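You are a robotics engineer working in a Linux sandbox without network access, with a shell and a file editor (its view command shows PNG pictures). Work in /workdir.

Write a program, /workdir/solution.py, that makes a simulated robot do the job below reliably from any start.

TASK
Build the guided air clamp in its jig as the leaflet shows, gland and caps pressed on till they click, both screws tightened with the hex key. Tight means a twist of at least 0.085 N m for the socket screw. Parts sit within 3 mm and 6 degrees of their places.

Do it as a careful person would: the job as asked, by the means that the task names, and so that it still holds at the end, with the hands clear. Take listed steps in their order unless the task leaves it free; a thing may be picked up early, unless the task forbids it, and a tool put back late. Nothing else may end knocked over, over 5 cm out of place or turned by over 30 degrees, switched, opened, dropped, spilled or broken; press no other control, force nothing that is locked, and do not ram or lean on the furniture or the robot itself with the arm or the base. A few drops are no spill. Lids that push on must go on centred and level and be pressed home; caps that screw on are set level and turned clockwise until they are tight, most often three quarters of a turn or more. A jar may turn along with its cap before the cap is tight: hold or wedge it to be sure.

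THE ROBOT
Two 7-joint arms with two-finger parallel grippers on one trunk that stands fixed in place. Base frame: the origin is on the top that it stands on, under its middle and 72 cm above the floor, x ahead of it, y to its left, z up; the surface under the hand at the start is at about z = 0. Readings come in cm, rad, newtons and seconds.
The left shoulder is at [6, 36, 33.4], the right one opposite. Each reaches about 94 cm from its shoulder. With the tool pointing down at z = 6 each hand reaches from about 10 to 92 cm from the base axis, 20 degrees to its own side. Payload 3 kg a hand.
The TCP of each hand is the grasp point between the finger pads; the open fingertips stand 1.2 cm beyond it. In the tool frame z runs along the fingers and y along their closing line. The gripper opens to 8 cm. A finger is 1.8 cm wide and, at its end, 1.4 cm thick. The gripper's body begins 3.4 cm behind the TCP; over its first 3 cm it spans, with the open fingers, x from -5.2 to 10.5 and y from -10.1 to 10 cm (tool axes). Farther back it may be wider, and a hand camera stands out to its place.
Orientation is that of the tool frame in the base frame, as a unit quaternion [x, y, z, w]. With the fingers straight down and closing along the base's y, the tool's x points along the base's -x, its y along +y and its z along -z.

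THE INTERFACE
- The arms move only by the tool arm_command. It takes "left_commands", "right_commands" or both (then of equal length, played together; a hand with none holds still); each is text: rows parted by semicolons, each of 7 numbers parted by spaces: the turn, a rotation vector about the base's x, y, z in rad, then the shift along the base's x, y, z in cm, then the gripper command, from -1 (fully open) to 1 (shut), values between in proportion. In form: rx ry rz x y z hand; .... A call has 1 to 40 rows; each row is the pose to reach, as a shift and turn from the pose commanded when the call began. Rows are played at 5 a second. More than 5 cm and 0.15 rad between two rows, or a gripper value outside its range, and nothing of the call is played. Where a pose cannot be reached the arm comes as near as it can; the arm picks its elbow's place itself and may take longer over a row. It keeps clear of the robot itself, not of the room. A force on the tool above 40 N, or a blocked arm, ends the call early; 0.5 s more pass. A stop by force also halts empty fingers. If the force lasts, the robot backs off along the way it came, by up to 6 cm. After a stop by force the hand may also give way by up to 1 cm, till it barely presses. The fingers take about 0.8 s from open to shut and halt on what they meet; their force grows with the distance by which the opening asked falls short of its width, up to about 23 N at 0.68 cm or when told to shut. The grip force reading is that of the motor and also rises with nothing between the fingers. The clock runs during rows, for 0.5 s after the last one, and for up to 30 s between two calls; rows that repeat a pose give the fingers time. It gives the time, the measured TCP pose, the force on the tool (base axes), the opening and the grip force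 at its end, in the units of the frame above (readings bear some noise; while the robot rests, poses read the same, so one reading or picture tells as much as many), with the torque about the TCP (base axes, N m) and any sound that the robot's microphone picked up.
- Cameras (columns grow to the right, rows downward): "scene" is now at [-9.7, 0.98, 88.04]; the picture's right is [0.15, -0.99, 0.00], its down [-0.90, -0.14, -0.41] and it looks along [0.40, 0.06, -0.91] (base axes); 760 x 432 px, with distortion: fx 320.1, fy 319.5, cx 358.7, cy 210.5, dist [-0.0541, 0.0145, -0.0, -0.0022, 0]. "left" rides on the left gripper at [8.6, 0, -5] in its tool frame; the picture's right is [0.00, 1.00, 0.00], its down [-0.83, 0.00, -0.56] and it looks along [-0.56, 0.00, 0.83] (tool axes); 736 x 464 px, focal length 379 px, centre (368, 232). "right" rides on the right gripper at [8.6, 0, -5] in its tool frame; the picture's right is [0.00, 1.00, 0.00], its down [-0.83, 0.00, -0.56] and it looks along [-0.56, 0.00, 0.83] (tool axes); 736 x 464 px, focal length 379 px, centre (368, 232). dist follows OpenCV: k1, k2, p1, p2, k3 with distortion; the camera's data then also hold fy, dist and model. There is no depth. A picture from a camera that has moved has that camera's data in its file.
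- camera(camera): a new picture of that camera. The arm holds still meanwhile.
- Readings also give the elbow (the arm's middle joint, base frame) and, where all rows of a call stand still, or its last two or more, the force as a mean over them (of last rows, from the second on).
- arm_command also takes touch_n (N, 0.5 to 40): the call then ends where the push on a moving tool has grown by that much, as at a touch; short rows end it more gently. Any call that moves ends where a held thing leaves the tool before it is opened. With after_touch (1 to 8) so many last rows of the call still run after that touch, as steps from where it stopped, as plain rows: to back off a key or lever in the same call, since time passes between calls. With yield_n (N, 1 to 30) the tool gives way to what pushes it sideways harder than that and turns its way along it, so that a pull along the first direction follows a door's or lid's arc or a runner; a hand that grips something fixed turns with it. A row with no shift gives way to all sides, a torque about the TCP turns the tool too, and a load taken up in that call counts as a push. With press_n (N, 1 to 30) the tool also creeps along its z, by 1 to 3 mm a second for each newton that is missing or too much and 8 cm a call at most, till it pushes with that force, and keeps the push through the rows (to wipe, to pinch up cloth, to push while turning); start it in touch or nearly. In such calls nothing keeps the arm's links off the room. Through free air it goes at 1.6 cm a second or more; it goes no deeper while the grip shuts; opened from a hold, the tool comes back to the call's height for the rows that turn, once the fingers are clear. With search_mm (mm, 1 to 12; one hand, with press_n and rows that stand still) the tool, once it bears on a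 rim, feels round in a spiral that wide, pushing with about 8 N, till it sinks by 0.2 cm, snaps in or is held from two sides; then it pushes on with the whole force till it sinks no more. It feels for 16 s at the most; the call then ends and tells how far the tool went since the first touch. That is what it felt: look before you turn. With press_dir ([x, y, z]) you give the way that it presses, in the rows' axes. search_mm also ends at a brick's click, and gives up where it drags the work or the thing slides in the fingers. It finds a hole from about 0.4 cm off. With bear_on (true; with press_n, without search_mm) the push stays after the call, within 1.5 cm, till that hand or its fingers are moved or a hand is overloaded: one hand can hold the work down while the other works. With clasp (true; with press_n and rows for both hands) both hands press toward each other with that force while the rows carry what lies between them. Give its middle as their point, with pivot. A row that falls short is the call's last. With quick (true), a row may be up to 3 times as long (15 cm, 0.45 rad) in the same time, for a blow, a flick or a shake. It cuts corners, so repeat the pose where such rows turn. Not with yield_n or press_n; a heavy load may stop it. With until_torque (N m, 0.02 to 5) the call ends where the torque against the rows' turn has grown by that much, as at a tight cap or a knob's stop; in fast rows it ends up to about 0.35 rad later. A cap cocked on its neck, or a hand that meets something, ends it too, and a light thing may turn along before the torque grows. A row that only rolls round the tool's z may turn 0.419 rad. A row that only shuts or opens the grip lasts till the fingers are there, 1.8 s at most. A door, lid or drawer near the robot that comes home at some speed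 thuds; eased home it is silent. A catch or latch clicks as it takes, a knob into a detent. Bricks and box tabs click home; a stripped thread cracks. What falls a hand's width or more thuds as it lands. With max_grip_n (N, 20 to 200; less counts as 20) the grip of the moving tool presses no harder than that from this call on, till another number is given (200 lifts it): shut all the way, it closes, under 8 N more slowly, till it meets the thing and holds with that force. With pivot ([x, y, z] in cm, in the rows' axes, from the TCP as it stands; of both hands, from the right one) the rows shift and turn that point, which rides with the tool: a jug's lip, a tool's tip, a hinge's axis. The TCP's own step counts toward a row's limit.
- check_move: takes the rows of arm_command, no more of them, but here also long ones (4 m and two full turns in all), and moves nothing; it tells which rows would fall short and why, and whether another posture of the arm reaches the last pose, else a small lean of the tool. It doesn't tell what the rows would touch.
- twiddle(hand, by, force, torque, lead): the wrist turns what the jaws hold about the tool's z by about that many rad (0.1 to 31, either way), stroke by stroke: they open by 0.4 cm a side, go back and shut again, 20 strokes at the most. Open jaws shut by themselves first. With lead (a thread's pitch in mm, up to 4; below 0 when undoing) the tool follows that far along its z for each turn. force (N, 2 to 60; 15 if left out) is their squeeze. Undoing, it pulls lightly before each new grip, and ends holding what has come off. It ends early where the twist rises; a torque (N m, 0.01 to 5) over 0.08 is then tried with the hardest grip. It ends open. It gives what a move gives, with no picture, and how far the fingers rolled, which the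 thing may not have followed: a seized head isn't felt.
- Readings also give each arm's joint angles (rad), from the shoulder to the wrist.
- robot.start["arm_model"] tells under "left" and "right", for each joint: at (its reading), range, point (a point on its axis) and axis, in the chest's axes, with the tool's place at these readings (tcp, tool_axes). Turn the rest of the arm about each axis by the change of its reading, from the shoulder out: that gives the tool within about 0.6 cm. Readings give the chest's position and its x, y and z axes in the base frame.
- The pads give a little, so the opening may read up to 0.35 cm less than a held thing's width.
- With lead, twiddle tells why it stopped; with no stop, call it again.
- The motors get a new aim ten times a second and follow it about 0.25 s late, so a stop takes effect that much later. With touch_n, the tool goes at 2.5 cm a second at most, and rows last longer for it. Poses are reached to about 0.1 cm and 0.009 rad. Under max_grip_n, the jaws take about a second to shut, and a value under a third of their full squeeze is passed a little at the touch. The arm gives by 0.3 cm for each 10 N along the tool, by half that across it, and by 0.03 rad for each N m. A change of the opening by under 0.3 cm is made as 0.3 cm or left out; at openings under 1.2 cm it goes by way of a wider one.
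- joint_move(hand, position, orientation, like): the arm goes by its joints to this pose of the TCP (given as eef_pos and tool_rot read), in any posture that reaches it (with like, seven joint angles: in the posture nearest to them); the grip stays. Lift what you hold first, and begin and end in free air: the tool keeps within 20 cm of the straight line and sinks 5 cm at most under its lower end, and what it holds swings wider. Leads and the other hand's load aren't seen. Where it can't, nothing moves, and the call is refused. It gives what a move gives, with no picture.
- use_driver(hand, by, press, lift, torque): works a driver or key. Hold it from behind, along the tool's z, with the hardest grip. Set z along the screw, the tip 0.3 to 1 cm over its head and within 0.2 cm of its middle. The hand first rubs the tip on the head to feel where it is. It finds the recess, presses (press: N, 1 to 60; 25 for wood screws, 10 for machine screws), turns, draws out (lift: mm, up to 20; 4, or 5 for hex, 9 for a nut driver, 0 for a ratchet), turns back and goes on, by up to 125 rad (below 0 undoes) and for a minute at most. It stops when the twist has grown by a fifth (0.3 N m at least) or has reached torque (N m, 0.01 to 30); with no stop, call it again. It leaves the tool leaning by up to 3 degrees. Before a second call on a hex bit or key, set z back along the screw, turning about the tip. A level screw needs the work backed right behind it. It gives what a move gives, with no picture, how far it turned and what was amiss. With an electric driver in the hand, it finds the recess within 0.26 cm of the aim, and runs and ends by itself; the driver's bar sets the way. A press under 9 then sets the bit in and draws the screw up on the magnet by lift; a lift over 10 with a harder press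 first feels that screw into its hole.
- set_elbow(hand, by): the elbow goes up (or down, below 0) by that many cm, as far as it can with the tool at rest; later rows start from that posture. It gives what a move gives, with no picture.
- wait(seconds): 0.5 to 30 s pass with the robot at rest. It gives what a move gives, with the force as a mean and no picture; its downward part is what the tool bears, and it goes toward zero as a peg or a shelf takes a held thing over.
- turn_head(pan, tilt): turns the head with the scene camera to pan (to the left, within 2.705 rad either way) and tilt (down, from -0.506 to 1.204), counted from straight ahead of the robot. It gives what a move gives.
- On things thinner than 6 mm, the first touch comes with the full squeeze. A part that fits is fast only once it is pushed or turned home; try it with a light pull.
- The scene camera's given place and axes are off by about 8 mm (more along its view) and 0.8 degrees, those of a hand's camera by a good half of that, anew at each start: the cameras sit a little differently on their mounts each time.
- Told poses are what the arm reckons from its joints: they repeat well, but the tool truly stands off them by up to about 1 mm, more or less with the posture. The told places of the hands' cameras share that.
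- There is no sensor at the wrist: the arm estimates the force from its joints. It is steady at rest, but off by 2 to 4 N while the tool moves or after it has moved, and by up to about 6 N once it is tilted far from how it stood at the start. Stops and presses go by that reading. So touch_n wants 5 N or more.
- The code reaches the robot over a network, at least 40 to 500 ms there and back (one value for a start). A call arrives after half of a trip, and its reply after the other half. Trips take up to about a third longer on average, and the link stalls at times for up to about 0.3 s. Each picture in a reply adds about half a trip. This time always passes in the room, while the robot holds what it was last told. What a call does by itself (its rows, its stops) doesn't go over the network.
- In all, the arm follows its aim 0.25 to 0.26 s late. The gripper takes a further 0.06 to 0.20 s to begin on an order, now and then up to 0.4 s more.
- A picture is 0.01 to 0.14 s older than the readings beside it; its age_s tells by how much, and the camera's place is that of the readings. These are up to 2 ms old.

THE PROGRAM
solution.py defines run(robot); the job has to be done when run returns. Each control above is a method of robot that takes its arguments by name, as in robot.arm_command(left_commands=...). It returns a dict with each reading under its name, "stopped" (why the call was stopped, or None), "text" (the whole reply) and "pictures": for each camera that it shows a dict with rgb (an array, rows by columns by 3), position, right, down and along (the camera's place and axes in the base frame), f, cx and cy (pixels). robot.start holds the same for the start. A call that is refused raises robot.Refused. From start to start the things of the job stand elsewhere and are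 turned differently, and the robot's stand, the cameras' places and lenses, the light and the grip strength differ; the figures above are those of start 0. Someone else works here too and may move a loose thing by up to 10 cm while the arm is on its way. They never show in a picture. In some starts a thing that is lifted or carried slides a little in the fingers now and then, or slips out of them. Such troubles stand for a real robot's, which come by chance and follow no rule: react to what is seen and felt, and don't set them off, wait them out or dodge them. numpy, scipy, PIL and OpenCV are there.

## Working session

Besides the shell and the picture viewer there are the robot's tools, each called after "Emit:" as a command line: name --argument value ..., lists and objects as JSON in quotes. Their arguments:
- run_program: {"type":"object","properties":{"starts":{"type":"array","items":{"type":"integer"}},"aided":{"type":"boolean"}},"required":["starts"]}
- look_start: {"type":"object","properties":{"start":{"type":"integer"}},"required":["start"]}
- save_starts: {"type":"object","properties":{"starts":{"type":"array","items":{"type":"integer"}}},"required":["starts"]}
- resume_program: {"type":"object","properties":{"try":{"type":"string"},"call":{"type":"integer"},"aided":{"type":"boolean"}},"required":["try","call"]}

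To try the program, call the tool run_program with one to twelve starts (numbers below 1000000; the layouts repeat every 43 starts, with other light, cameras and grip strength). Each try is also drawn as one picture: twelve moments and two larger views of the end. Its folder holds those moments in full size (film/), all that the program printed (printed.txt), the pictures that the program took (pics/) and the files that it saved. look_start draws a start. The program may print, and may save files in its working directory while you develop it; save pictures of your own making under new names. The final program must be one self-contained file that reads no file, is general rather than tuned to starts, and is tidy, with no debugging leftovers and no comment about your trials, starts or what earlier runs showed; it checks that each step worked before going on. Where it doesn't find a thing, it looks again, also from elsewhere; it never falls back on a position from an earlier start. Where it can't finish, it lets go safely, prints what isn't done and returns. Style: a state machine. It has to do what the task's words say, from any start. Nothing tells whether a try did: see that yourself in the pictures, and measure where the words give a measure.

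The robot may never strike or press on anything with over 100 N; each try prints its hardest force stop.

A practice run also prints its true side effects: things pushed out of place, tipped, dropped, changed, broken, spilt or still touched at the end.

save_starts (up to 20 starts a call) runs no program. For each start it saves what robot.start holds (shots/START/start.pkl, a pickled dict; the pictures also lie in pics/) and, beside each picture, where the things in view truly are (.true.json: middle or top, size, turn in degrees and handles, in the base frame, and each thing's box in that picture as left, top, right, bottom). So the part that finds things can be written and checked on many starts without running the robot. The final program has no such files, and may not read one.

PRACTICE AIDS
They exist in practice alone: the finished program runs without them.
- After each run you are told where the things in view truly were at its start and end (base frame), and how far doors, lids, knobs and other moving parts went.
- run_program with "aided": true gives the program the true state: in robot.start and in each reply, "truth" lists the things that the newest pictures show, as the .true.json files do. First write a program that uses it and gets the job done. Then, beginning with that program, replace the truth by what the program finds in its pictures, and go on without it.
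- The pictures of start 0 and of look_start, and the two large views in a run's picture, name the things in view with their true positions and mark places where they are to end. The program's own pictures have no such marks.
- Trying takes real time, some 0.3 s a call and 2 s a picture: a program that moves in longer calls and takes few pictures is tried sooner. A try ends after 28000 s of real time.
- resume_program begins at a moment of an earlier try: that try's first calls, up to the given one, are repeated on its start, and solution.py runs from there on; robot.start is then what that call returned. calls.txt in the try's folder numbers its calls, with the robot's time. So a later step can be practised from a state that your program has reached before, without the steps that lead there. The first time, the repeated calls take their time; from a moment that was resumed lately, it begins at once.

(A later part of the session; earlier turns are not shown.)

Emit:
run_program --starts '[54,55,101,16,60,18,19,20,21,22,23,26]' --aided true

```text
start 54: the program ran to its end; ended at 1183 s after 605 calls; force stops 0; side effects: none; picture: runs/056_start54/film.png
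truly, at the start (base frame, cm): cylinder body middle [21.1, 8.3, 3.0], turned -89.0 degrees; piston middle [37.3, 29.2, 5.2], turned -88.0 degrees; bumper ring middle [20.7, 20.3, 0.5], turned 108.0 degrees; guide bush middle [31.2, 18.6, 1.3], turned 77.0 degrees; guide rod middle [44.0, 30.5, 5.6], turned -90.0 degrees; guide bush middle [36.6, -3.4, 1.3], turned -145.0 degrees; guide rod middle [44.0, 24.5, 5.6], turned -90.0 degrees; push plate middle [16.8, -2.6, 0.6], turned -21.0 degrees; seal plate middle [31.1, -12.4, 0.4], turned -170.0 degrees; port block middle [38.6, -31.2, 1.5], turned 179.0 degrees; rod gland middle [53.2, 37.4, 0.9], turned 59.0 degrees; lock cap middle [17.1, -12.6, 0.8], turned -7.0 degrees; lock cap middle [50.3, 5.3, 0.8], turned 66.0 degrees; lock cap middle [26.6, -20.7, 0.8], turned -20.0 degrees; socket screw middle [53.1, 18.8, 1.9], turned -61.0 degrees; socket screw middle [52.3, -3.2, 1.9], turned 166.0 degrees
truly, at the end (base frame, cm): cylinder body middle [33.7, 5.0, 3.8], turned -91.0 degrees; guide bush middle [35.0, 2.0, 6.5], turned -119.0 degrees; push plate middle [35.0, 5.0, 10.4], turned -89.0 degrees; seal plate middle [31.7, 5.0, 3.3], turned -92.0 degrees; port block middle [31.8, 5.1, 5.2], turned 89.0 degrees; rod gland middle [35.0, 5.0, 6.9], turned 69.0 degrees; lock cap middle [35.0, 5.0, 11.8], turned -5.0 degrees; lock cap middle [35.0, 7.9, 11.8], turned 111.0 degrees; lock cap middle [35.0, 2.0, 11.8], turned -5.0 degrees; tee handle hex key middle [44.0, -22.1, 7.5], turned -89.0 degrees; leaflet middle [64.9, -8.2, 13.3], turned -90.0 degrees
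The clamp is built, both screws are tight and the key is back in its holder.

start 55: the program ran to its end; ended at 1334 s after 731 calls; force stops 8, the hardest at 51 N; side effects: none; picture: runs/056_start55/film.png
truly, at the start (base frame, cm): cylinder body middle [21.4, 12.4, 3.0], turned 164.0 degrees; piston middle [15.0, 22.9, 5.2], turned -109.0 degrees; bumper ring middle [22.5, 30.4, 0.5], turned 31.0 degrees; guide bush middle [28.2, 30.8, 1.3], turned 178.0 degrees; guide rod middle [44.0, 25.5, 5.6], turned -90.0 degrees; guide bush middle [33.0, -12.8, 1.3], turned 129.0 degrees; guide rod middle [44.0, 19.5, 5.6], turned -90.0 degrees; push plate middle [18.4, 2.9, 0.6], turned 11.0 degrees; seal plate middle [23.4, -38.5, 0.4], turned -70.0 degrees; port block middle [20.8, -19.2, 1.5], turned 20.0 degrees; rod gland middle [28.6, 21.3, 0.9], turned 147.0 degrees; lock cap middle [36.2, 20.6, 0.8], turned -68.0 degrees; lock cap middle [24.0, -29.6, 0.8], turned 33.0 degrees; lock cap middle [40.7, -1.7, 0.8], turned -130.0 degrees; leaflet middle [62.9, 8.6, 13.3], turned -77.0 degrees; tee handle hex key middle [44.0, -27.0, 7.5], turned -90.0 degrees
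truly, at the end (base frame, cm): tee handle hex key middle [14.5, -14.0, 7.1], turned 55.0 degrees
The key slipped out of the fingers.
The key slipped out of the fingers.
The key slipped out of the fingers.
Not done: put the key back, tighten a screw, put the key back.

start 101: the program ran to its end; ended at 1169 s after 590 calls; force stops 0; side effects: none; picture: runs/056_start101/film.png
truly, at the start (base frame, cm): cylinder body middle [12.6, 17.5, 3.0], turned -58.0 degrees; piston middle [29.4, 14.7, 5.2], turned -62.0 degrees; bumper ring middle [41.4, 36.7, 0.5], turned 40.0 degrees; guide bush middle [16.9, -6.1, 1.3], turned 133.0 degrees; guide rod middle [44.0, 25.5, 5.6], turned -90.0 degrees; guide bush middle [29.2, 27.4, 1.3], turned -38.0 degrees; guide rod middle [44.0, 19.5, 5.6], turned -90.0 degrees; push plate middle [45.6, -20.6, 0.6], turned 1.0 degrees; seal plate middle [33.2, -26.4, 0.4], turned 116.0 degrees; port block middle [44.5, -42.5, 1.5], turned 112.0 degrees; rod gland middle [37.1, 17.1, 0.9], turned 176.0 degrees; lock cap middle [49.5, 1.2, 0.8], turned -77.0 degrees; lock cap middle [30.9, 7.9, 0.8], turned -26.0 degrees; lock cap middle [10.5, -17.2, 0.8], turned -42.0 degrees; socket screw middle [53.8, -20.2, 1.9], turned 9.0 degrees; tee handle hex key middle [44.0, -27.0, 7.5], turned -90.0 degrees
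truly, at the end (base frame, cm): cylinder body middle [33.7, 0.0, 3.8], turned -91.0 degrees; push plate middle [35.0, 0.0, 10.4], turned 90.0 degrees; seal plate middle [31.6, 0.1, 3.3], turned 89.0 degrees; port block middle [31.7, 0.1, 5.2], turned -90.0 degrees; rod gland middle [35.0, 0.0, 6.9], turned 145.0 degrees; lock cap middle [35.1, -3.1, 11.8], turned -123.0 degrees; lock cap middle [35.1, 3.0, 11.8], turned -26.0 degrees; lock cap middle [35.0, 0.0, 11.8], turned 0.0 degrees; tee handle hex key middle [44.0, -27.1, 7.5], turned -90.0 degrees; leaflet middle [63.9, 5.0, 13.3], turned -87.0 degrees
The clamp is built, both screws are tight and the key is back in its holder.

start 16: the program ran to its end; ended at 1198 s after 647 calls; force stops 0; side effects: none; picture: runs/056_start16/film.png
truly, at the start (base frame, cm): cylinder body middle [13.8, 13.3, 3.0], turned 178.0 degrees; piston middle [33.5, 1.6, 5.2], turned -66.0 degrees; bumper ring middle [27.6, -6.5, 0.5], turned 81.0 degrees; guide bush middle [48.4, -14.7, 1.3], turned 6.0 degrees; guide rod middle [44.0, 15.5, 5.6], turned -90.0 degrees; guide bush middle [49.8, 13.1, 1.3], turned -102.0 degrees; guide rod middle [44.0, 9.5, 5.6], turned -90.0 degrees; push plate middle [34.6, -31.5, 0.6], turned 35.0 degrees; seal plate middle [13.1, -8.0, 0.4], turned 157.0 degrees; port block middle [31.8, -22.5, 1.5], turned -9.0 degrees; rod gland middle [42.4, -10.8, 0.9], turned -124.0 degrees; lock cap middle [23.4, 0.5, 0.8], turned -42.0 degrees; lock cap middle [39.2, -2.1, 0.8], turned 42.0 degrees; lock cap middle [20.1, -8.5, 0.8], turned -70.0 degrees; socket screw middle [28.8, -17.4, 1.9], turned 37.0 degrees; tee handle hex key middle [44.0, -37.0, 7.5], turned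 -90.0 degrees
truly, at the end (base frame, cm): cylinder body middle [33.7, -10.0, 3.8], turned -91.0 degrees; piston middle [35.0, -10.0, 6.8], turned -66.0 degrees; guide bush middle [34.9, -13.0, 6.5], turned 66.0 degrees; guide rod middle [35.0, -7.0, 6.8], turned -91.0 degrees; guide bush middle [35.0, -7.0, 6.5], turned -109.0 degrees; guide rod middle [34.9, -13.0, 6.8], turned -106.0 degrees; push plate middle [34.9, -9.9, 10.4], turned 89.0 degrees; seal plate middle [31.7, -10.0, 3.3], turned 89.0 degrees; port block middle [31.7, -9.9, 5.2], turned -92.0 degrees; rod gland middle [35.0, -10.0, 6.9], turned -113.0 degrees; lock cap middle [34.9, -13.0, 11.8], turned -45.0 degrees; lock cap middle [35.0, -7.0, 11.8], turned 55.0 degrees; lock cap middle [35.0, -10.0, 11.8], turned -68.0 degrees; socket screw middle [31.7, -13.0, 4.2], turned -3.0 degrees; socket screw middle [31.7, -7.0, 4.2], turned 48.0 degrees; tee handle hex key middle [44.0, -37.1, 7.5], turned -90.0 degrees
The clamp is built, both screws are tight and the key is back in its holder.

start 60: the program ran to its end; ended at 977 s after 586 calls; force stops 0; side effects: none; picture: runs/056_start60/film.png
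truly, at the start (base frame, cm): cylinder body middle [26.5, 42.5, 3.0], turned 120.0 degrees; piston middle [30.6, 22.0, 5.2], turned -91.0 degrees; bumper ring middle [25.9, 16.5, 0.5], turned 105.0 degrees; guide bush middle [42.0, -13.2, 1.3], turned 15.0 degrees; guide rod middle [34.0, 30.5, 5.6], turned -90.0 degrees; guide bush middle [41.1, 12.1, 1.3], turned -1.0 degrees; guide rod middle [34.0, 24.5, 5.6], turned -90.0 degrees; push plate middle [22.1, -31.4, 0.6], turned -48.0 degrees; seal plate middle [18.2, -15.7, 0.4], turned -147.0 degrees; port block middle [8.5, -3.0, 1.5], turned -111.0 degrees; lock cap middle [17.5, 11.0, 0.8], turned 69.0 degrees; lock cap middle [43.1, 4.4, 0.8], turned 116.0 degrees; lock cap middle [10.9, 7.7, 0.8], turned 106.0 degrees; leaflet middle [56.7, 10.1, 13.3], turned -92.0 degrees; tee handle hex key middle [34.0, -22.0, 7.5], turned -90.0 degrees
truly, at the end (base frame, cm): cylinder body middle [23.7, 5.0, 3.8], turned -90.0 degrees; guide bush middle [24.9, 8.0, 6.5], turned -62.0 degrees; guide rod middle [24.9, 8.1, 6.8], turned -31.0 degrees; guide bush middle [25.0, 2.1, 6.5], turned 64.0 degrees; push plate middle [24.9, 5.0, 10.4], turned 90.0 degrees; seal plate middle [21.6, 5.0, 3.4], turned 90.0 degrees; port block middle [8.5, -3.0, 1.5], turned -111.0 degrees; rod gland middle [25.0, 5.0, 6.9], turned -95.0 degrees; lock cap middle [24.9, 8.1, 11.8], turned 158.0 degrees; lock cap middle [24.9, 5.0, 11.8], turned 85.0 degrees; lock cap middle [25.0, 2.0, 11.8], turned 166.0 degrees; socket screw middle [28.0, -8.3, 1.9], turned 110.0 degrees; socket screw middle [24.9, -5.5, 1.9], turned 62.0 degrees; tee handle hex key middle [34.0, -22.0, 7.5], turned -90.0 degrees
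Not done: fit the block, fit the screw, fit the screw, tighten a screw, tighten a screw, put the key back.

start 18: the program ran to its end; ended at 1216 s after 636 calls; force stops 0; side effects: none; picture: runs/056_start18/film.png
truly, at the start (base frame, cm): cylinder body middle [30.8, 26.4, 3.0], turned 66.0 degrees; piston middle [21.5, 30.7, 5.2], turned -89.0 degrees; bumper ring middle [22.3, 6.7, 0.5], turned 28.0 degrees; guide bush middle [19.9, 2.1, 1.3], turned 173.0 degrees; guide rod middle [44.0, 35.5, 5.6], turned -90.0 degrees; guide bush middle [48.9, 26.7, 1.3], turned 26.0 degrees; guide rod middle [44.0, 29.5, 5.6], turned -90.0 degrees; push plate middle [32.9, -10.8, 0.6], turned -103.0 degrees; seal plate middle [10.0, -9.1, 0.4], turned 102.0 degrees; port block middle [26.1, -32.5, 1.5], turned 84.0 degrees; rod gland middle [40.9, 7.8, 0.9], turned 31.0 degrees; lock cap middle [36.3, -0.5, 0.8], turned -136.0 degrees; lock cap middle [31.1, -0.5, 0.8], turned -45.0 degrees; lock cap middle [34.1, -19.5, 0.8], turned 172.0 degrees; socket screw middle [40.5, 24.1, 1.9], turned -18.0 degrees; socket screw middle [24.8, 0.1, 1.9], turned -36.0 degrees
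truly, at the end (base frame, cm): cylinder body middle [33.7, 10.0, 3.8], turned -91.0 degrees; guide bush middle [34.9, 7.0, 6.5], turned 157.0 degrees; guide bush middle [35.1, 13.0, 6.5], turned 93.0 degrees; push plate middle [34.9, 10.0, 10.4], turned -91.0 degrees; seal plate middle [31.7, 10.0, 3.3], turned -91.0 degrees; port block middle [31.7, 10.1, 5.2], turned -91.0 degrees; rod gland middle [35.0, 10.0, 6.9], turned 39.0 degrees; lock cap middle [34.9, 7.0, 11.8], turned -123.0 degrees; lock cap middle [35.0, 10.0, 11.8], turned -47.0 degrees; lock cap middle [35.0, 13.0, 11.8], turned -116.0 degrees; socket screw middle [31.7, 7.0, 4.2], turned -37.0 degrees; tee handle hex key middle [44.0, -16.8, 7.5], turned -89.0 degrees
The clamp is built, both screws are tight and the key is back in its holder.

start 19: the program ran to its end; ended at 1202 s after 594 calls; force stops 0; side effects: none; picture: runs/056_start19/film.png
truly, at the start (base frame, cm): cylinder body middle [46.6, 42.1, 3.0], turned 93.0 degrees; piston middle [30.6, 33.6, 5.2], turned -95.0 degrees; bumper ring middle [10.7, 11.2, 0.5], turned -116.0 degrees; guide bush middle [45.2, 8.3, 1.3], turned 141.0 degrees; guide rod middle [39.0, 30.5, 5.6], turned -90.0 degrees; guide bush middle [19.8, 12.5, 1.3], turned 30.0 degrees; guide rod middle [39.0, 24.5, 5.6], turned -90.0 degrees; push plate middle [33.6, -7.5, 0.6], turned 91.0 degrees; seal plate middle [29.8, -25.8, 0.4], turned 76.0 degrees; port block middle [28.3, -39.0, 1.5], turned 130.0 degrees; rod gland middle [22.5, 19.1, 0.9], turned 78.0 degrees; lock cap middle [20.4, -9.5, 0.8], turned 27.0 degrees; lock cap middle [42.6, -29.5, 0.8], turned 110.0 degrees; lock cap middle [19.9, 7.1, 0.8], turned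 -171.0 degrees; socket screw middle [43.3, -12.4, 1.9], turned 178.0 degrees; tee handle hex key middle [39.0, -22.0, 7.5], turned -90.0 degrees
truly, at the end (base frame, cm): cylinder body middle [28.7, 5.0, 3.8], turned -91.0 degrees; push plate middle [30.0, 5.0, 10.4], turned 89.0 degrees; seal plate middle [26.7, 5.0, 3.3], turned 89.0 degrees; port block middle [26.7, 5.0, 5.2], turned -91.0 degrees; rod gland middle [30.0, 5.0, 6.9], turned 97.0 degrees; lock cap middle [29.9, 2.0, 11.8], turned 25.0 degrees; lock cap middle [30.1, 8.1, 11.8], turned 141.0 degrees; lock cap middle [30.0, 5.0, 11.8], turned 154.0 degrees; tee handle hex key middle [39.1, -22.2, 7.5], turned -90.0 degrees; leaflet middle [59.9, -6.9, 13.3], turned -94.0 degrees
The clamp is built, both screws are tight and the key is back in its holder.

start 20: the program ran to its end; ended at 589 s after 348 calls; force stops 0; side effects: none; picture: runs/056_start20/film.png
truly, at the start (base frame, cm): cylinder body middle [33.8, 44.9, 3.0], turned 49.0 degrees; piston middle [33.4, 33.0, 5.2], turned -90.0 degrees; bumper ring middle [24.7, 22.1, 0.5], turned -98.0 degrees; guide bush middle [36.3, 15.9, 1.3], turned 40.0 degrees; guide rod middle [44.0, 30.5, 5.6], turned -90.0 degrees; guide bush middle [33.1, 5.4, 2.1], turned -141.0 degrees; guide rod middle [44.0, 24.5, 5.6], turned -90.0 degrees; push plate middle [35.4, -11.4, 0.6], turned 73.0 degrees; seal plate middle [19.1, -22.5, 0.4], turned -106.0 degrees; port block middle [26.7, -11.8, 1.5], turned 138.0 degrees; rod gland middle [26.6, 11.5, 0.9], turned 37.0 degrees; lock cap middle [40.9, 5.1, 0.8], turned -127.0 degrees; lock cap middle [37.4, -27.2, 0.8], turned 100.0 degrees; lock cap middle [19.4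, 1.8, 0.8], turned -52.0 degrees; socket screw middle [28.8, -17.6, 1.9], turned -47.0 degrees; socket screw middle [43.5, -15.7, 1.9], turned 78.0 degrees
truly, at the end (base frame, cm): cylinder body middle [33.8, 5.0, 3.8], turned -90.0 degrees; guide bush middle [35.1, 8.0, 6.5], turned 113.0 degrees; guide rod middle [35.1, 8.1, 6.8], turned -136.0 degrees; guide bush middle [35.1, 2.0, 6.5], turned 155.0 degrees; push plate middle [35.1, 5.0, 10.4], turned 90.0 degrees; seal plate middle [19.1, -22.5, 0.4], turned -106.0 degrees; port block middle [26.7, -11.8, 1.5], turned 138.0 degrees; rod gland middle [35.1, 5.1, 6.9], turned 22.0 degrees; lock cap middle [40.9, 5.1, 0.8], turned -127.0 degrees; lock cap middle [35.1, 2.0, 11.8], turned 177.0 degrees; lock cap middle [35.1, 5.1, 11.8], turned -49.0 degrees; socket screw middle [28.8, -17.6, 1.9], turned -47.0 degrees; socket screw middle [43.5, -15.7, 1.9], turned 78.0 degrees; tee handle hex key middle [44.0, -22.0, 7.5], turned -90.0 degrees; leaflet middle [59.7, -2.2, 13.3], turned -91.0 degrees
The piston slipped out of the fingers.
Not done: fit the cap, fit the seal, fit the block, fit the screw, fit the screw, tighten a screw, tighten a screw, put the key back.

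start 21: the program ran to its end; ended at 798 s after 377 calls; force stops 0; side effects: none; picture: runs/056_start21/film.png
truly, at the start (base frame, cm): cylinder body middle [16.4, 10.9, 3.0], turned -18.0 degrees; piston middle [36.7, 29.5, 5.2], turned -51.0 degrees; bumper ring middle [31.4, 23.4, 0.5], turned 86.0 degrees; guide bush middle [35.0, 40.1, 1.3], turned -165.0 degrees; guide rod middle [44.0, 35.5, 5.6], turned -90.0 degrees; guide bush middle [40.0, -3.1, 1.3], turned -97.0 degrees; guide rod middle [44.0, 29.5, 5.6], turned -90.0 degrees; push plate middle [23.2, -13.0, 0.6], turned -23.0 degrees; seal plate middle [33.5, -1.2, 0.4], turned 77.0 degrees; port block middle [27.9, -32.5, 1.5], turned 91.0 degrees; rod gland middle [34.3, 46.1, 0.9], turned 36.0 degrees; lock cap middle [47.9, 5.2, 0.8], turned 172.0 degrees; lock cap middle [8.7, -18.2, 0.8], turned 129.0 degrees; lock cap middle [28.0, -1.5, 0.8], turned -136.0 degrees; socket screw middle [41.0, 20.8, 1.9], turned 37.0 degrees; socket screw middle [52.9, -0.6, 1.9], turned -46.0 degrees
truly, at the end (base frame, cm): cylinder body middle [33.8, 10.0, 3.8], turned -90.0 degrees; guide bush middle [35.0, 13.0, 6.5], turned 77.0 degrees; guide rod middle [35.0, 13.0, 6.8], turned -164.0 degrees; guide bush middle [35.1, 7.0, 6.5], turned 164.0 degrees; push plate middle [35.1, 10.0, 10.4], turned -89.0 degrees; seal plate middle [33.5, -1.2, 0.4], turned 77.0 degrees; port block middle [27.9, -32.5, 1.5], turned 91.0 degrees; rod gland middle [35.1, 10.0, 6.9], turned 21.0 degrees; lock cap middle [35.2, 7.1, 11.8], turned -174.0 degrees; lock cap middle [6.2, -27.4, 0.8], turned 152.0 degrees; lock cap middle [35.0, 9.9, 11.8], turned -136.0 degrees; socket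 screw middle [41.0, 20.8, 1.9], turned 37.0 degrees; socket screw middle [52.9, -0.6, 1.9], turned -46.0 degrees; leaflet middle [66.9, 10.3, 13.3], turned -87.0 degrees; tee handle hex key middle [44.0, -17.0, 7.5], turned -90.0 degrees
Not done: fit the cap, fit the seal, fit the block, fit the screw, fit the screw, tighten a screw, tighten a screw, put the key back.

start 22: the program ran to its end; ended at 1243 s after 673 calls; force stops 0; side effects: none; picture: runs/056_start22/film.png
truly, at the start (base frame, cm): cylinder body middle [36.4, 42.3, 3.0], turned -149.0 degrees; piston middle [30.5, 25.3, 5.2], turned -73.0 degrees; bumper ring middle [27.1, 19.2, 0.5], turned -140.0 degrees; guide bush middle [20.6, 20.1, 1.3], turned -4.0 degrees; guide rod middle [39.0, 30.5, 5.6], turned -90.0 degrees; guide bush middle [26.3, -17.5, 1.3], turned 3.0 degrees; guide rod middle [39.0, 24.5, 5.6], turned -90.0 degrees; push plate middle [45.6, -6.5, 0.6], turned 119.0 degrees; seal plate middle [20.2, -6.6, 0.4], turned -165.0 degrees; port block middle [9.9, -11.6, 1.5], turned -111.0 degrees; rod gland middle [48.0, 29.4, 0.9], turned -90.0 degrees; lock cap middle [35.4, 3.6, 0.8], turned -47.0 degrees; lock cap middle [47.1, 12.7, 0.8], turned -46.0 degrees; lock cap middle [18.8, 10.3, 0.8], turned -120.0 degrees; leaflet middle [63.0, 10.5, 13.3], turned -91.0 degrees; tee handle hex key middle [39.0, -22.0, 7.5], turned -90.0 degrees
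truly, at the end (base frame, cm): cylinder body middle [28.7, 5.0, 3.8], turned -91.0 degrees; push plate middle [29.9, 5.0, 10.4], turned 88.0 degrees; seal plate middle [26.7, 5.1, 3.3], turned -92.0 degrees; port block middle [26.8, 5.0, 5.2], turned 89.0 degrees; rod gland middle [30.0, 5.0, 6.9], turned -114.0 degrees; lock cap middle [30.1, 8.0, 11.8], turned -94.0 degrees; lock cap middle [29.9, 2.0, 11.8], turned -79.0 degrees; lock cap middle [30.0, 5.0, 11.8], turned -120.0 degrees; tee handle hex key middle [39.0, -21.9, 7.5], turned -90.0 degrees
The clamp is built, both screws are tight and the key is back in its holder.

start 23: the program ran to its end; ended at 1196 s after 585 calls; force stops 0; side effects: none; picture: runs/056_start23/film.png
truly, at the start (base frame, cm): cylinder body middle [30.4, 45.9, 3.0], turned -102.0 degrees; piston middle [22.7, 24.2, 5.2], turned -97.0 degrees; bumper ring middle [30.9, 37.6, 0.5], turned -125.0 degrees; guide bush middle [29.9, 31.5, 1.3], turned -80.0 degrees; guide rod middle [44.0, 30.5, 5.6], turned -90.0 degrees; guide bush middle [48.9, -5.8, 1.3], turned 1.0 degrees; guide rod middle [44.0, 24.5, 5.6], turned -90.0 degrees; push plate middle [31.4, -29.6, 0.6], turned -175.0 degrees; seal plate middle [26.1, -5.0, 0.4], turned -174.0 degrees; port block middle [24.3, -39.8, 1.5], turned -59.0 degrees; rod gland middle [36.9, 22.0, 0.9], turned 5.0 degrees; lock cap middle [25.8, 0.7, 0.8], turned -79.0 degrees; lock cap middle [15.4, -10.0, 0.8], turned -7.0 degrees; lock cap middle [50.7, -11.7, 0.8], turned -58.0 degrees; socket screw middle [29.3, 15.7, 1.9], turned -62.0 degrees; socket screw middle [39.2, 26.9, 1.9], turned -17.0 degrees
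truly, at the end (base frame, cm): cylinder body middle [33.7, 5.0, 3.8], turned -91.0 degrees; guide bush middle [35.1, 8.0, 6.5], turned 22.0 degrees; guide bush middle [34.9, 2.0, 6.5], turned 67.0 degrees; push plate middle [34.9, 5.0, 10.4], turned 87.0 degrees; seal plate middle [31.7, 5.0, 3.3], turned 89.0 degrees; port block middle [31.7, 5.0, 5.2], turned 89.0 degrees; rod gland middle [35.0, 5.0, 6.9], turned -13.0 degrees; lock cap middle [34.8, 2.0, 11.8], turned -125.0 degrees; lock cap middle [35.0, 5.0, 11.8], turned 55.0 degrees; lock cap middle [35.1, 8.0, 11.8], turned -13.0 degrees; tee handle hex key middle [44.0, -22.1, 7.5], turned -90.0 degrees; leaflet middle [66.9, 8.2, 13.3], turned -88.0 degrees
The clamp is built, both screws are tight and the key is back in its holder.

start 26: the program ran to its end; ended at 2371 s after 947 calls; force stops 0; side effects: none; picture: runs/056_start26/film.png
truly, at the start (base frame, cm): cylinder body middle [33.9, 44.9, 3.0], turned -177.0 degrees; piston middle [21.5, 26.1, 5.2], turned -108.0 degrees; bumper ring middle [36.6, 23.6, 0.5], turned 157.0 degrees; guide bush middle [32.3, 2.7, 2.1], turned 143.0 degrees; guide rod middle [44.0, 25.5, 5.6], turned -90.0 degrees; guide bush middle [32.6, 35.7, 1.3], turned 52.0 degrees; guide rod middle [44.0, 19.5, 5.6], turned -90.0 degrees; push plate middle [25.3, 5.6, 0.6], turned 80.0 degrees; seal plate middle [49.4, -15.2, 0.4], turned 107.0 degrees; port block middle [22.0, -23.1, 1.5], turned 37.0 degrees; rod gland middle [43.4, -2.2, 0.9], turned -139.0 degrees; lock cap middle [18.8, -2.5, 0.8], turned -91.0 degrees; lock cap middle [29.0, -13.9, 0.8], turned -77.0 degrees; lock cap middle [21.0, -34.3, 0.8], turned -86.0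 degrees; socket screw middle [34.2, 12.5, 1.9], turned 150.0 degrees; socket screw middle [35.6, -17.5, 1.9], turned 102.0 degrees
truly, at the end (base frame, cm): 
The bush slipped out of the fingers.
Trouble: the key does not go in.
Not done: put the key back.
```

```bash
cd /workdir; python summ.py 056 | grep -v "REFUSED\|depths\|SEAT screw\|search err\|height " | cut -c1-190 | head -130
```

```text
== 056_start101
   c377 screw: sight v78 [-0.03 -0.03 -0. ] [ 0. -0. 0.] 0.51/85
   DONE: 
   c590 : END 1169.2
== 056_start16
   c98 ring: PLAN ring left aside [28. 6. 0.] c2.0 tilt -5 from [27.62 -6.5 0.49] grip [-0.35 0. 1.55] 
   c348 seal: PLAN seal left aside [ 18. -12. 0.] c0.5 tilt 40 from [13.1 -8. 0.32] grip [-0. -0. 1.6] w
   c396 block: SEAT block None v85
   DONE: 
   c647 : END 1198.1
== 056_start18
   c238 plate: SEAT plate 0.26 v56
   c322 seal: PLAN seal left aside [ 18. -12. 0.] c5.4 tilt 45 from [ 9.93 -9.05 0.31] grip [-0. -0. 1.5
       inspect v71 [-0.02 0. -0.03] [-0. 0.1 0. ] 0.14/103
       sight v72 [-0.22 0.12 0. ] [ 0. -0. -1.2] 0.20/145 alt
       SEEK seal [ 17.99 -12.05 0.33] -> (array([ 17.52, -11.72, 0.32]), 'tilt', 0, 'TRUE [17.6, -11.7, 0.4] tilt 0 yaw 145.0') v76
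   c401 screw: sight v86 [-0.02 -0.05 -0. ] [ 0. -0. -0.] 0.41/80
       SEEK screw [24.77 0.07 1.89] -> (array([24.79, 0.04, 1.9 ]), 'tilt', 0, 'TRUE [24.8, 0.1, 1.9] tilt 0 yaw -36.0') v90
   c416 screw: sight v92 [-0.01 -0.03 -0. ] [ 0. -0. -0.] 0.49/80 alt
   c436 screw: sight v96 [-0.03 0.02 -0. ] [-0. 0. -0.] 0.42/80 alt
       SEEK screw [40.52 24.13 1.89] -> (array([40.53, 24.1 , 1.89]), 'tilt', 0, 'TRUE [40.5, 24.1, 1.9] tilt 0 yaw -18.0') v100
   DONE: 
   c636 : END 1216.4
== 056_start19
   c163 bush: sight v42 [0. 0. 0.] [ 0. -0. 0.] 0.00/95
       SEEK bush [19.81 12.35 1.23] -> (array([24.25, 16.57, 1.24]), 'tilt', 0, 'TRUE [24.3, 16.6, 1.3] tilt 0 yaw 28.0') v46
   DONE: 
   c594 : END 1201.9
== 056_start20
    SEEK bush [34.03 4.98 1.18] -> (array([33.07, 5.37, 2.05]), 'tilt', 0, 'TRUE [33.1, 5.4, 2.1] tilt 0 yaw -141.0') v23: 
   c58 body: PLAN bush left aside [20. 8. 0.] c0.2 tilt 30 from [33.07 5.37 2.05] grip [ 0. -0. 3.21] w
   c96 piston: PRINT The piston slipped out of the fingers.
       SEEK piston [33.55 33.15 5.2 ] -> (array([33.48, 33.03, 5.21]), 'tilt', 0, 'TRUE [33.4, 33.0, 5.2] tilt 0 yaw -85.0') v37
   c166 gland: press_with_fingertips call 184 t=320
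   c347 cap: give_up call 347 t=584
       PRINT Not done: fit the cap, fit the seal, fit the block, fit the screw, fit the screw, tighten a screw, tighten a screw, put the key back.
       END 589.2
== 056_start21
   c311 cap: sight v66 [0. 0. 0.] [0. 0. 0.] 0.00/87
       SEEK cap [ 8.75 -18.11 0.76] -> None v86
   c372 cap: give_up call 372 t=795
       PRINT Not done: fit the cap, fit the seal, fit the block, fit the screw, fit the screw, tighten a screw, tighten a screw, put the key back.
       END 797.4
== 056_start22
   c97 ring: PLAN ring right aside [ 30. -10. 0.] c0.7 tilt 25 from [27.08 19.19 0.47] grip [0. 0. 1.75
   c143 gland: PLAN gland left aside [48. 40. 0.] c0.3 tilt 5 from [48.01 29.42 0.89] grip [-0. -0. 2.29]
       inspect v39 [ 0.04 -0. 0.01] [ 0. -0. 0.] 0.50/78
   c339 cap: PLAN cap left aside [ 24. -12. 0.] c3.2 tilt 40 from [35.41 3.61 0.76] grip [0.7 0. 1.68] 
   c382 seal: PLAN seal left aside [ 22. -10. 0.] c0.2 tilt 20 from [20.24 -6.56 0.28] grip [0. 0. 1.54]
   DONE: 
   c673 : END 1243.4
== 056_start23
   c337 seal: measure_work v72 [-0.02 0.05 -0.02] [-0. -0. 0.2] 0.42/142
   c412 screw: measure_work v85 [ 0.04 -0.02 0.05] [-0. -0.2 -0.1] 0.53/483
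   DONE: 
   c585 : END 1195.4
== 056_start26
    SEEK bush [34.02 -0.01 1.12] -> (array([32.25, 2.65, 1.95]), 'tilt', 0, 'TRUE [32.3, 2.7, 2.1] tilt 0 yaw 143.0') v23: 
   c57 body: PLAN bush left aside [22. -8. 0.] c0.2 tilt 30 from [32.25 2.65 1.95] grip [-0. -0. 3.21] 
   c163 bush: PRINT The bush slipped out of the fingers.
       SEEK bush [22.08 -7.97 1.25] -> (array([27.31, -3.34, 0.96]), 'tilt', 80, 'TRUE [27.3, -3.3, 0.9] tilt 79 yaw -22.0') v49
   c212 bush: PLAN bush left aside [27.7 -9.09 0.75] c0.0 tilt 0 from [27.31 -3.34 0.96] grip [2.29 0. 2
       SEEK bush [27.31 -3.34 0.96] -> (array([27.59, -6.12, 1.24]), 'tilt', 180, 'TRUE [27.6, -6.1, 1.3] tilt 180 yaw 69.0') v58
   c234 bush: PLAN bush left aside [ 22.62 -11.08 1.06] c7.4 tilt 55 from [27.59 -6.12 1.24] grip [-1.05
       inspect v61 [-0.01 -0. -0.13] [-0. 5. -0.] 0.82/60
   c253 bush: sight v64 [ 0.08 -0.22 -0. ] [0.1 0.1 0.4] 0.46/107
   c324 plate: PLAN plate right aside [20. 8. 0.] c5.0 tilt 35 from [25.32 5.54 0.6 ] grip [1.08 0. 1.9 ]
   c435 seal: measure_work v99 [ 0.06 -0.04 0. ] [-0. 0.1 -0.4] 0.52/122 alt
   c464 block: PLAN block left aside [ 20. -12. 0.] c0.1 tilt 25 from [ 22.05 -23.09 1.45] grip [ 0. -0. 
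   c503 screw: sight v109 [ 0.01 -0.01 -0. ] [-0. -0. 0.] 0.54/84
   c555 key: sight v119 [-0.18 0.01 -0. ] [ 0. 0. 17.8] 0.45/66 alt
       SEEK key [ 43.79 -26.95 7.42] -> (array([ 43.75, -27.06, 7.41]), 'tilt', 0, '') v123
       inspect v130 [-0.23 0.02 -0.26] [-0.2 4. -0. ] 0.89/62 alt
       inspect v131 [-0.09 -0. -0.14] [0.4 4.4 0.1] 0.78/60 alt
       PRINT Trouble: the key does not go in.
       put_back call 742 t=1797
       sight v133 [ 0.73 -0.11 -0. ] [ 0. 0. -5.2] 0.16/44 alt
       SEEK key [ 43.15 -27.24 7.41] -> (array([ 39.95, -46.9 , 0.66]), 'tilt', 87, '') v138
   c766 key: measure_work v141 [0. 0. 0.] [0. 0. 0.] 0.00/0
       inspect v142 [0.01 0. 0.12] [ 0.1 4.8 -0.1] 0.65/79
       measure_work v142 [0. 0. 0.] [0. 0. 0.] 0.00/0
       measure_work v143 [0. 0. 0.] [0. 0. 0.] 0.00/0
       SEAT key None v143
       SEAT key None v144
       SEEK key [ 44.03 -27. 7.41] -> (array([ 42.71, -26.59, 0.64]), 'tilt', 88, '') v148
   c810 key: PLAN key right aside [ 35.7 -33.46 0.38] c0.0 tilt 0 from [ 42.71 -26.59 0.64] grip [ 0. 2
       SEEK key [ 42.71 -26.59 0.64] -> (array([ 42.68, -26.58, 0.64]), 'tilt', 88, '') v153
   c827 key: PLAN key right aside [ 35.66 -33.44 0.4 ] c0.0 tilt 0 from [ 42.68 -26.58 0.64] grip [ 0. 
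       SEEK key [ 42.68 -26.58 0.64] -> (array([ 42.68, -26.59, 0.64]), 'tilt', 88, '') v158
   c844 key: PLAN key right aside [ 35.66 -33.46 0.39] c0.0 tilt 0 from [ 42.68 -26.59 0.64] grip [ 0. 
       SEEK key [ 42.68 -26.59 0.64] -> (array([ 42.7 , -26.56, 0.64]), 'tilt', 88, '') v163
   c861 key: PLAN key right aside [ 35.68 -33.42 0.37] c0.0 tilt 0 from [ 42.7 -26.56 0.64] grip [ 0. 2
       SEEK key [ 42.7 -26.56 0.64] -> (array([ 42.69, -26.57, 0.64]), 'tilt', 88, '') v168
   c878 key: PLAN key right aside [ 35.67 -33.43 0.4 ] c0.0 tilt 0 from [ 42.69 -26.57 0.64] grip [ 0.0
       SEEK key [ 42.69 -26.57 0.64] -> (array([ 42.69, -26.58, 0.64]), 'tilt', 88, '') v173
   c895 key: PLAN key right aside [ 35.67 -33.44 0.41] c0.0 tilt 0 from [ 42.69 -26.58 0.64] grip [ 0. 
       SEEK key [ 42.69 -26.58 0.64] -> (array([ 42.69, -26.59, 0.64]), 'tilt', 88, '') v178
   c912 key: PLAN key right aside [ 35.67 -33.46 0.39] c0.0 tilt 0 from [ 42.69 -26.59 0.64] grip [ 0.0
       SEEK key [ 42.69 -26.59 0.64] -> (array([ 42.69, -26.6 , 0.64]), 'tilt', 88, '') v183
   c929 key: PLAN key right aside [ 35.68 -33.48 0.39] c0.0 tilt 0 from [ 42.69 -26.6 0.64] grip [ 0. 2
       SEEK key [ 42.69 -26.6 0.64] -> (array([ 42.72, -26.56, 0.64]), 'tilt', 88, '') v188
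   c946 key: give_up call 946 t=2367
       PRINT Not done: put the key back.
       END 2370.3
== 056_start54
   c187 rod: sight v46 [0.01 0.04 0. ] [ 0. 0. -0.] 0.52/112
   DONE: 
   c605 : END 1182.5
== 056_start55
   c118 gland: sight v34 [-0.03 0.01 -0. ] [-0. -0. -0.] 0.00/83
       SEEK gland [28.52 21.26 0.89] -> (array([22.62, 17.07, 0.88]), 'tilt', 0, 'TRUE [22.7, 17.0, 0.9] tilt 0 yaw 151.0') v38
   c420 screw: sight v89 [-0.02 0.01 -0. ] [-0. 0. -0.] 0.51/82
       PRINT The key slipped out of the fingers.
       SEEK key [24.62 3.19 7.03] -> (array([15.33, -0.6 , 0.65]), 'tilt', 86, '') v99
   c542 key: PLAN key left aside [ 24.08 -15.51 0.27] c4.4 tilt 40 from [15.33 -0.6 0.65] grip [-0. 0.8
   c561 key: PRINT The key slipped out of the fingers.
       SEEK key [ 22.93 -11.07 7.03] -> (array([ 12.1 , -12.21, 0.65]), 'tilt', 86, 'TRUE [12.1, -12.1, 1.0] tilt 90 yaw 51.0') v109
   c586 key: PRINT The key slipped out of the fingers.
       SEEK key [ 17.65 -16.58 7.03] -> (array([ 19.54, -17.36, 0.64]), 'tilt', 87, 'TRUE [14.5, -13.9, 7.1] tilt 180 yaw 57.0') v115
   c609 key: [13 ] z=6.51 err [-0.07 -0.2 2.25] f [0.5, 1.2, 2.0] w 1.44 stopped in row 12 (left hand): the force on the tool passed
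       SEEK key [ 19.54 -17.36 0.64] -> (array([ 19.53, -17.28, 0.65]), 'tilt', 86, '') v120
   c628 key: [13 ] z=6.55 err [ 0.04 -0.24 2.14] f [-0.4, 2.0, 5.2] w 1.49 stopped in row 13 (left hand): the force on the tool passed
       SEEK key [ 19.53 -17.28 0.65] -> (array([ 19.53, -17.33, 0.65]), 'tilt', 86, '') v125
   c642 key: [13 ] z=6.55 err [-0.03 -0.22 2.17] f [0.0, 2.5, 6.9] w 1.42 stopped in row 13 (left hand): the force on the tool passed
       SEEK key [ 19.53 -17.33 0.65] -> (array([ 19.55, -17.29, 0.65]), 'tilt', 86, 'TRUE [14.5, -13.9, 7.1] tilt 180 yaw 56.0') v130
   c656 key: [13 ] z=6.52 err [ 0.04 -0.22 2.1 ] f [0.4, 1.8, 6.0] w 1.46 stopped in row 13 (left hand): the force on the tool passed
       SEEK key [ 19.55 -17.29 0.65] -> (array([ 19.51, -17.39, 0.64]), 'tilt', 87, 'TRUE [14.5, -13.9, 7.1] tilt 180 yaw 56.0') v135
   c670 key: [13 ] z=6.56 err [ 0.04 -0.34 2.19] f [-0.1, 2.5, 3.4] w 1.42 stopped in row 12 (left hand): the force on the tool passed
       SEEK key [ 19.51 -17.39 0.64] -> (array([ 19.51, -17.44, 0.64]), 'tilt', 87, 'TRUE [14.5, -13.9, 7.1] tilt 180 yaw 56.0') v140
   c684 key: [12 ] z=6.66 err [-0. -0.13 2.29] f [0.6, 2.5, 5.3] w 1.46 stopped in row 11 (left hand): the force on the tool passed
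```

```bash
cd /workdir && awk '/choose call 4[5-9][0-9] .*key/{on=1} on' runs/056_start55/log.txt | grep -v "roll " | cut -c1-200 | head -75
```

```text
choose call 450 t=824 key
   PLAN key left seat c0.6 tilt 0 from [ 43.93 -26.91   7.42] grip [ 0.   -0.   13.45] w 1.92
grasp call 458 t=843 
      sight v94 [ 0.01  0.03 -0.02] [ 0.  -0.   0.1] 0.89/54
      [3 ] z=13.87 err [0.02 0.01 0.01] f [0.2, 0.8, 1.2] w 1.97   
aim_key call 466 t=857 
      inspect v95 [-0.04  0.01 -0.06] [-0.1 -0.4  0. ] 0.85/66
      measure_work v95 [ 0.07  0.11 -0.01] [-0.1 -0.   0.1] 0.70/646
stroke call 471 t=864 
      [11 touch_=5] z=19.91 err [ 0.   -0.06  1.28] f [-0.2, -0.4, -0.3] w 1.97 stopped in row 6 (left hand): the force on the tool changed   
      [24 press_=6 until_=0.4] z=19.71 err [-0.04  0.02 -0.2 ] f [-0.1, -0.1, 3.2] w 1.97   T -0.07
      depth 5.53
stroke call 477 t=877 
      [9 touch_=5] z=19.96 err [ 0.01 -0.05  1.33] f [-0.4, -0.5, 3.2] w 1.97 stopped in row 5 (left hand): the force on the tool changed   
      [24 press_=6 until_=0.4] z=19.65 err [-0.04  0.02 -0.31] f [1.1, -0.6, 3.0] w 1.97   T 0.04
      depth 5.47
stroke call 483 t=891 
      [9 touch_=5] z=19.90 err [-0.03 -0.03  1.27] f [-0.2, -0.2, 1.0] w 1.97 stopped in row 5 (left hand): the force on the tool changed   
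      [24 press_=6 until_=0.4] z=19.57 err [ 0.01 -0.06 -0.33] f [0.4, 0.2, 3.7] w 1.97   T 0.03
      depth 5.39
stroke call 489 t=906 
      [9 touch_=5] z=19.83 err [-0.04 -0.03  1.2 ] f [0.2, 0.7, 2.2] w 1.97 stopped in row 5 (left hand): the force on the tool changed   
      [24 press_=6 until_=0.4] z=19.51 err [ 0.02  0.   -0.32] f [-0.1, -0.5, 4.0] w 1.97   T 0.02
      depth 5.33
stroke call 495 t=921 
      [9 touch_=5] z=19.76 err [0.   0.04 1.13] f [0.4, 0.3, 2.5] w 1.97 stopped in row 5 (left hand): the force on the tool changed   
      [24 press_=6 until_=0.4] z=19.43 err [-0.01 -0.02 -0.33] f [-0.3, 0.5, 4.5] w 1.97   T 0.04
      depth 5.25
stroke call 501 t=936 
      [9 touch_=5] z=19.68 err [-0.05 -0.01  1.05] f [0.8, 2.3, 2.2] w 1.97 stopped in row 6 (left hand): the force on the tool changed   
      [24 press_=6 until_=0.4] z=19.34 err [ 0.04  0.02 -0.34] f [0.1, -1.5, 4.5] w 1.97   T 0.05
      depth 5.16
stroke call 507 t=951 
      [10 touch_=5] z=19.62 err [ 0.01 -0.05  0.99] f [-0.3, -0.1, 2.0] w 1.97 stopped in row 7 (left hand): the force on the tool changed   
      [24 press_=6 until_=0.4] z=19.30 err [-0.03  0.04 -0.32] f [1.4, -0.9, 4.1] w 1.97   T 0.09
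      depth 5.12
stroke call 513 t=966 
      [10 touch_=5] z=19.54 err [-0.02 -0.03  0.91] f [-0.1, 2.3, 3.1] w 1.97 stopped in row 6 (left hand): the force on the tool changed   
      [24 press_=6 until_=0.4] z=19.23 err [ 0.01  0.02 -0.31] f [1.8, 0.8, 3.5] w 1.97   T -0.08
      depth 5.05
stroke call 519 t=981 
      [9 touch_=5] z=19.49 err [-0.04 -0.01  0.86] f [0.9, 0.3, 2.1] w 1.97 stopped in row 7 (left hand): the force on the tool changed   
      [24 press_=6 until_=0.4] z=19.18 err [ 0.01 -0.04 -0.31] f [0.9, -0.9, 1.6] w 1.97 stopped in row 24 (left hand): the torque grew by the amount  T 0.02
      depth 5.00
next_with_key call 529 t=1000 
aim_key call 530 t=1002 
      [12 ] z=21.62 err [ 0.17  0.02 -0.03] f [0.9, 0.9, 1.7] w 0.0 stopped in row 4 (left hand): the held thing left the tool;   
note_drop call 532 t=1005 
PRINT The key slipped out of the fingers.
back_off call 532 t=1005 
      [3 ] z=21.62 err [-0.01  0.    0.  ] f [0.4, 0.4, 1.7] w 0.79  thud 
search call 533 t=1006 
   SEEK key [24.62  3.19  7.03] -> (array([15.33, -0.6 ,  0.65]), 'tilt', 86, '') v99
choose call 542 t=1017 key
   PLAN key left aside [ 24.08 -15.51   0.27] c4.4 tilt 40 from [15.33 -0.6   0.65] grip [-0.    0.84  8.51] w 0.55
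grasp call 545 t=1030 
      sight v101 [-0.04  0.08  0.01] [1.7 1.9 0.2] 0.70/71
      [3 ] z=1.62 err [0.   0.   0.01] f [1.6, -1.3, 2.8] w 0.43   
set_down call 553 t=1044 
      inspect v102 [-0.05 -0.01  0.04] [0.  0.9 0. ] 0.71/59
      inspect v102 [ 0.02 -0.01 -0.07] [0.  3.2 0. ] 0.80/59
      inspect v102 [-0.14 -0.01  0.14] [ 0.  -2.2  0. ] 0.76/59
      inspect v102 [ 0.1  -0.   -0.06] [-0.   2.3  0. ] 0.52/62
      inspect v102 [ 0.11 -0.01 -0.26] [0.  5.4 0. ] 0.76/59
      inspect v102 [-0.04 -0.01  0.07] [ 0.  -3.8 -0. ] 0.75/65
      inspect v102 [ 0.01 -0.   -0.06] [ 0.   1.2 -0. ] 0.53/72
      [14 touch_=6] z=1.65 err [ 0.03 -0.07  0.43] f [2.0, 1.3, 1.6] w 0.43 stopped in row 14 (left hand): the force on the tool changed  
      height 0.09
      sight v103 [-0.08  0.03  0.01] [2.7 4.6 0.3] 0.74/77
choose call 561 t=1058 key
   PLAN key right seat c14.0! tilt 10 from [ 17.95 -12.04   0.64] grip [-0.    0.59  8.53] w 0.55
grasp call 569 t=1084 
      sight v105 [ 0.06 -0.05  0.01] [0.2 0.3 0.2] 0.64/98
      sight v105 [ 0.26 -0.16  0.01] [0.1 0.2 0.2] 0.88/104
      [3 ] z=1.51 err [ 0.01 -0.01 -0.01] f [-1.7, -0.3, -1.2] w 0.43   
```

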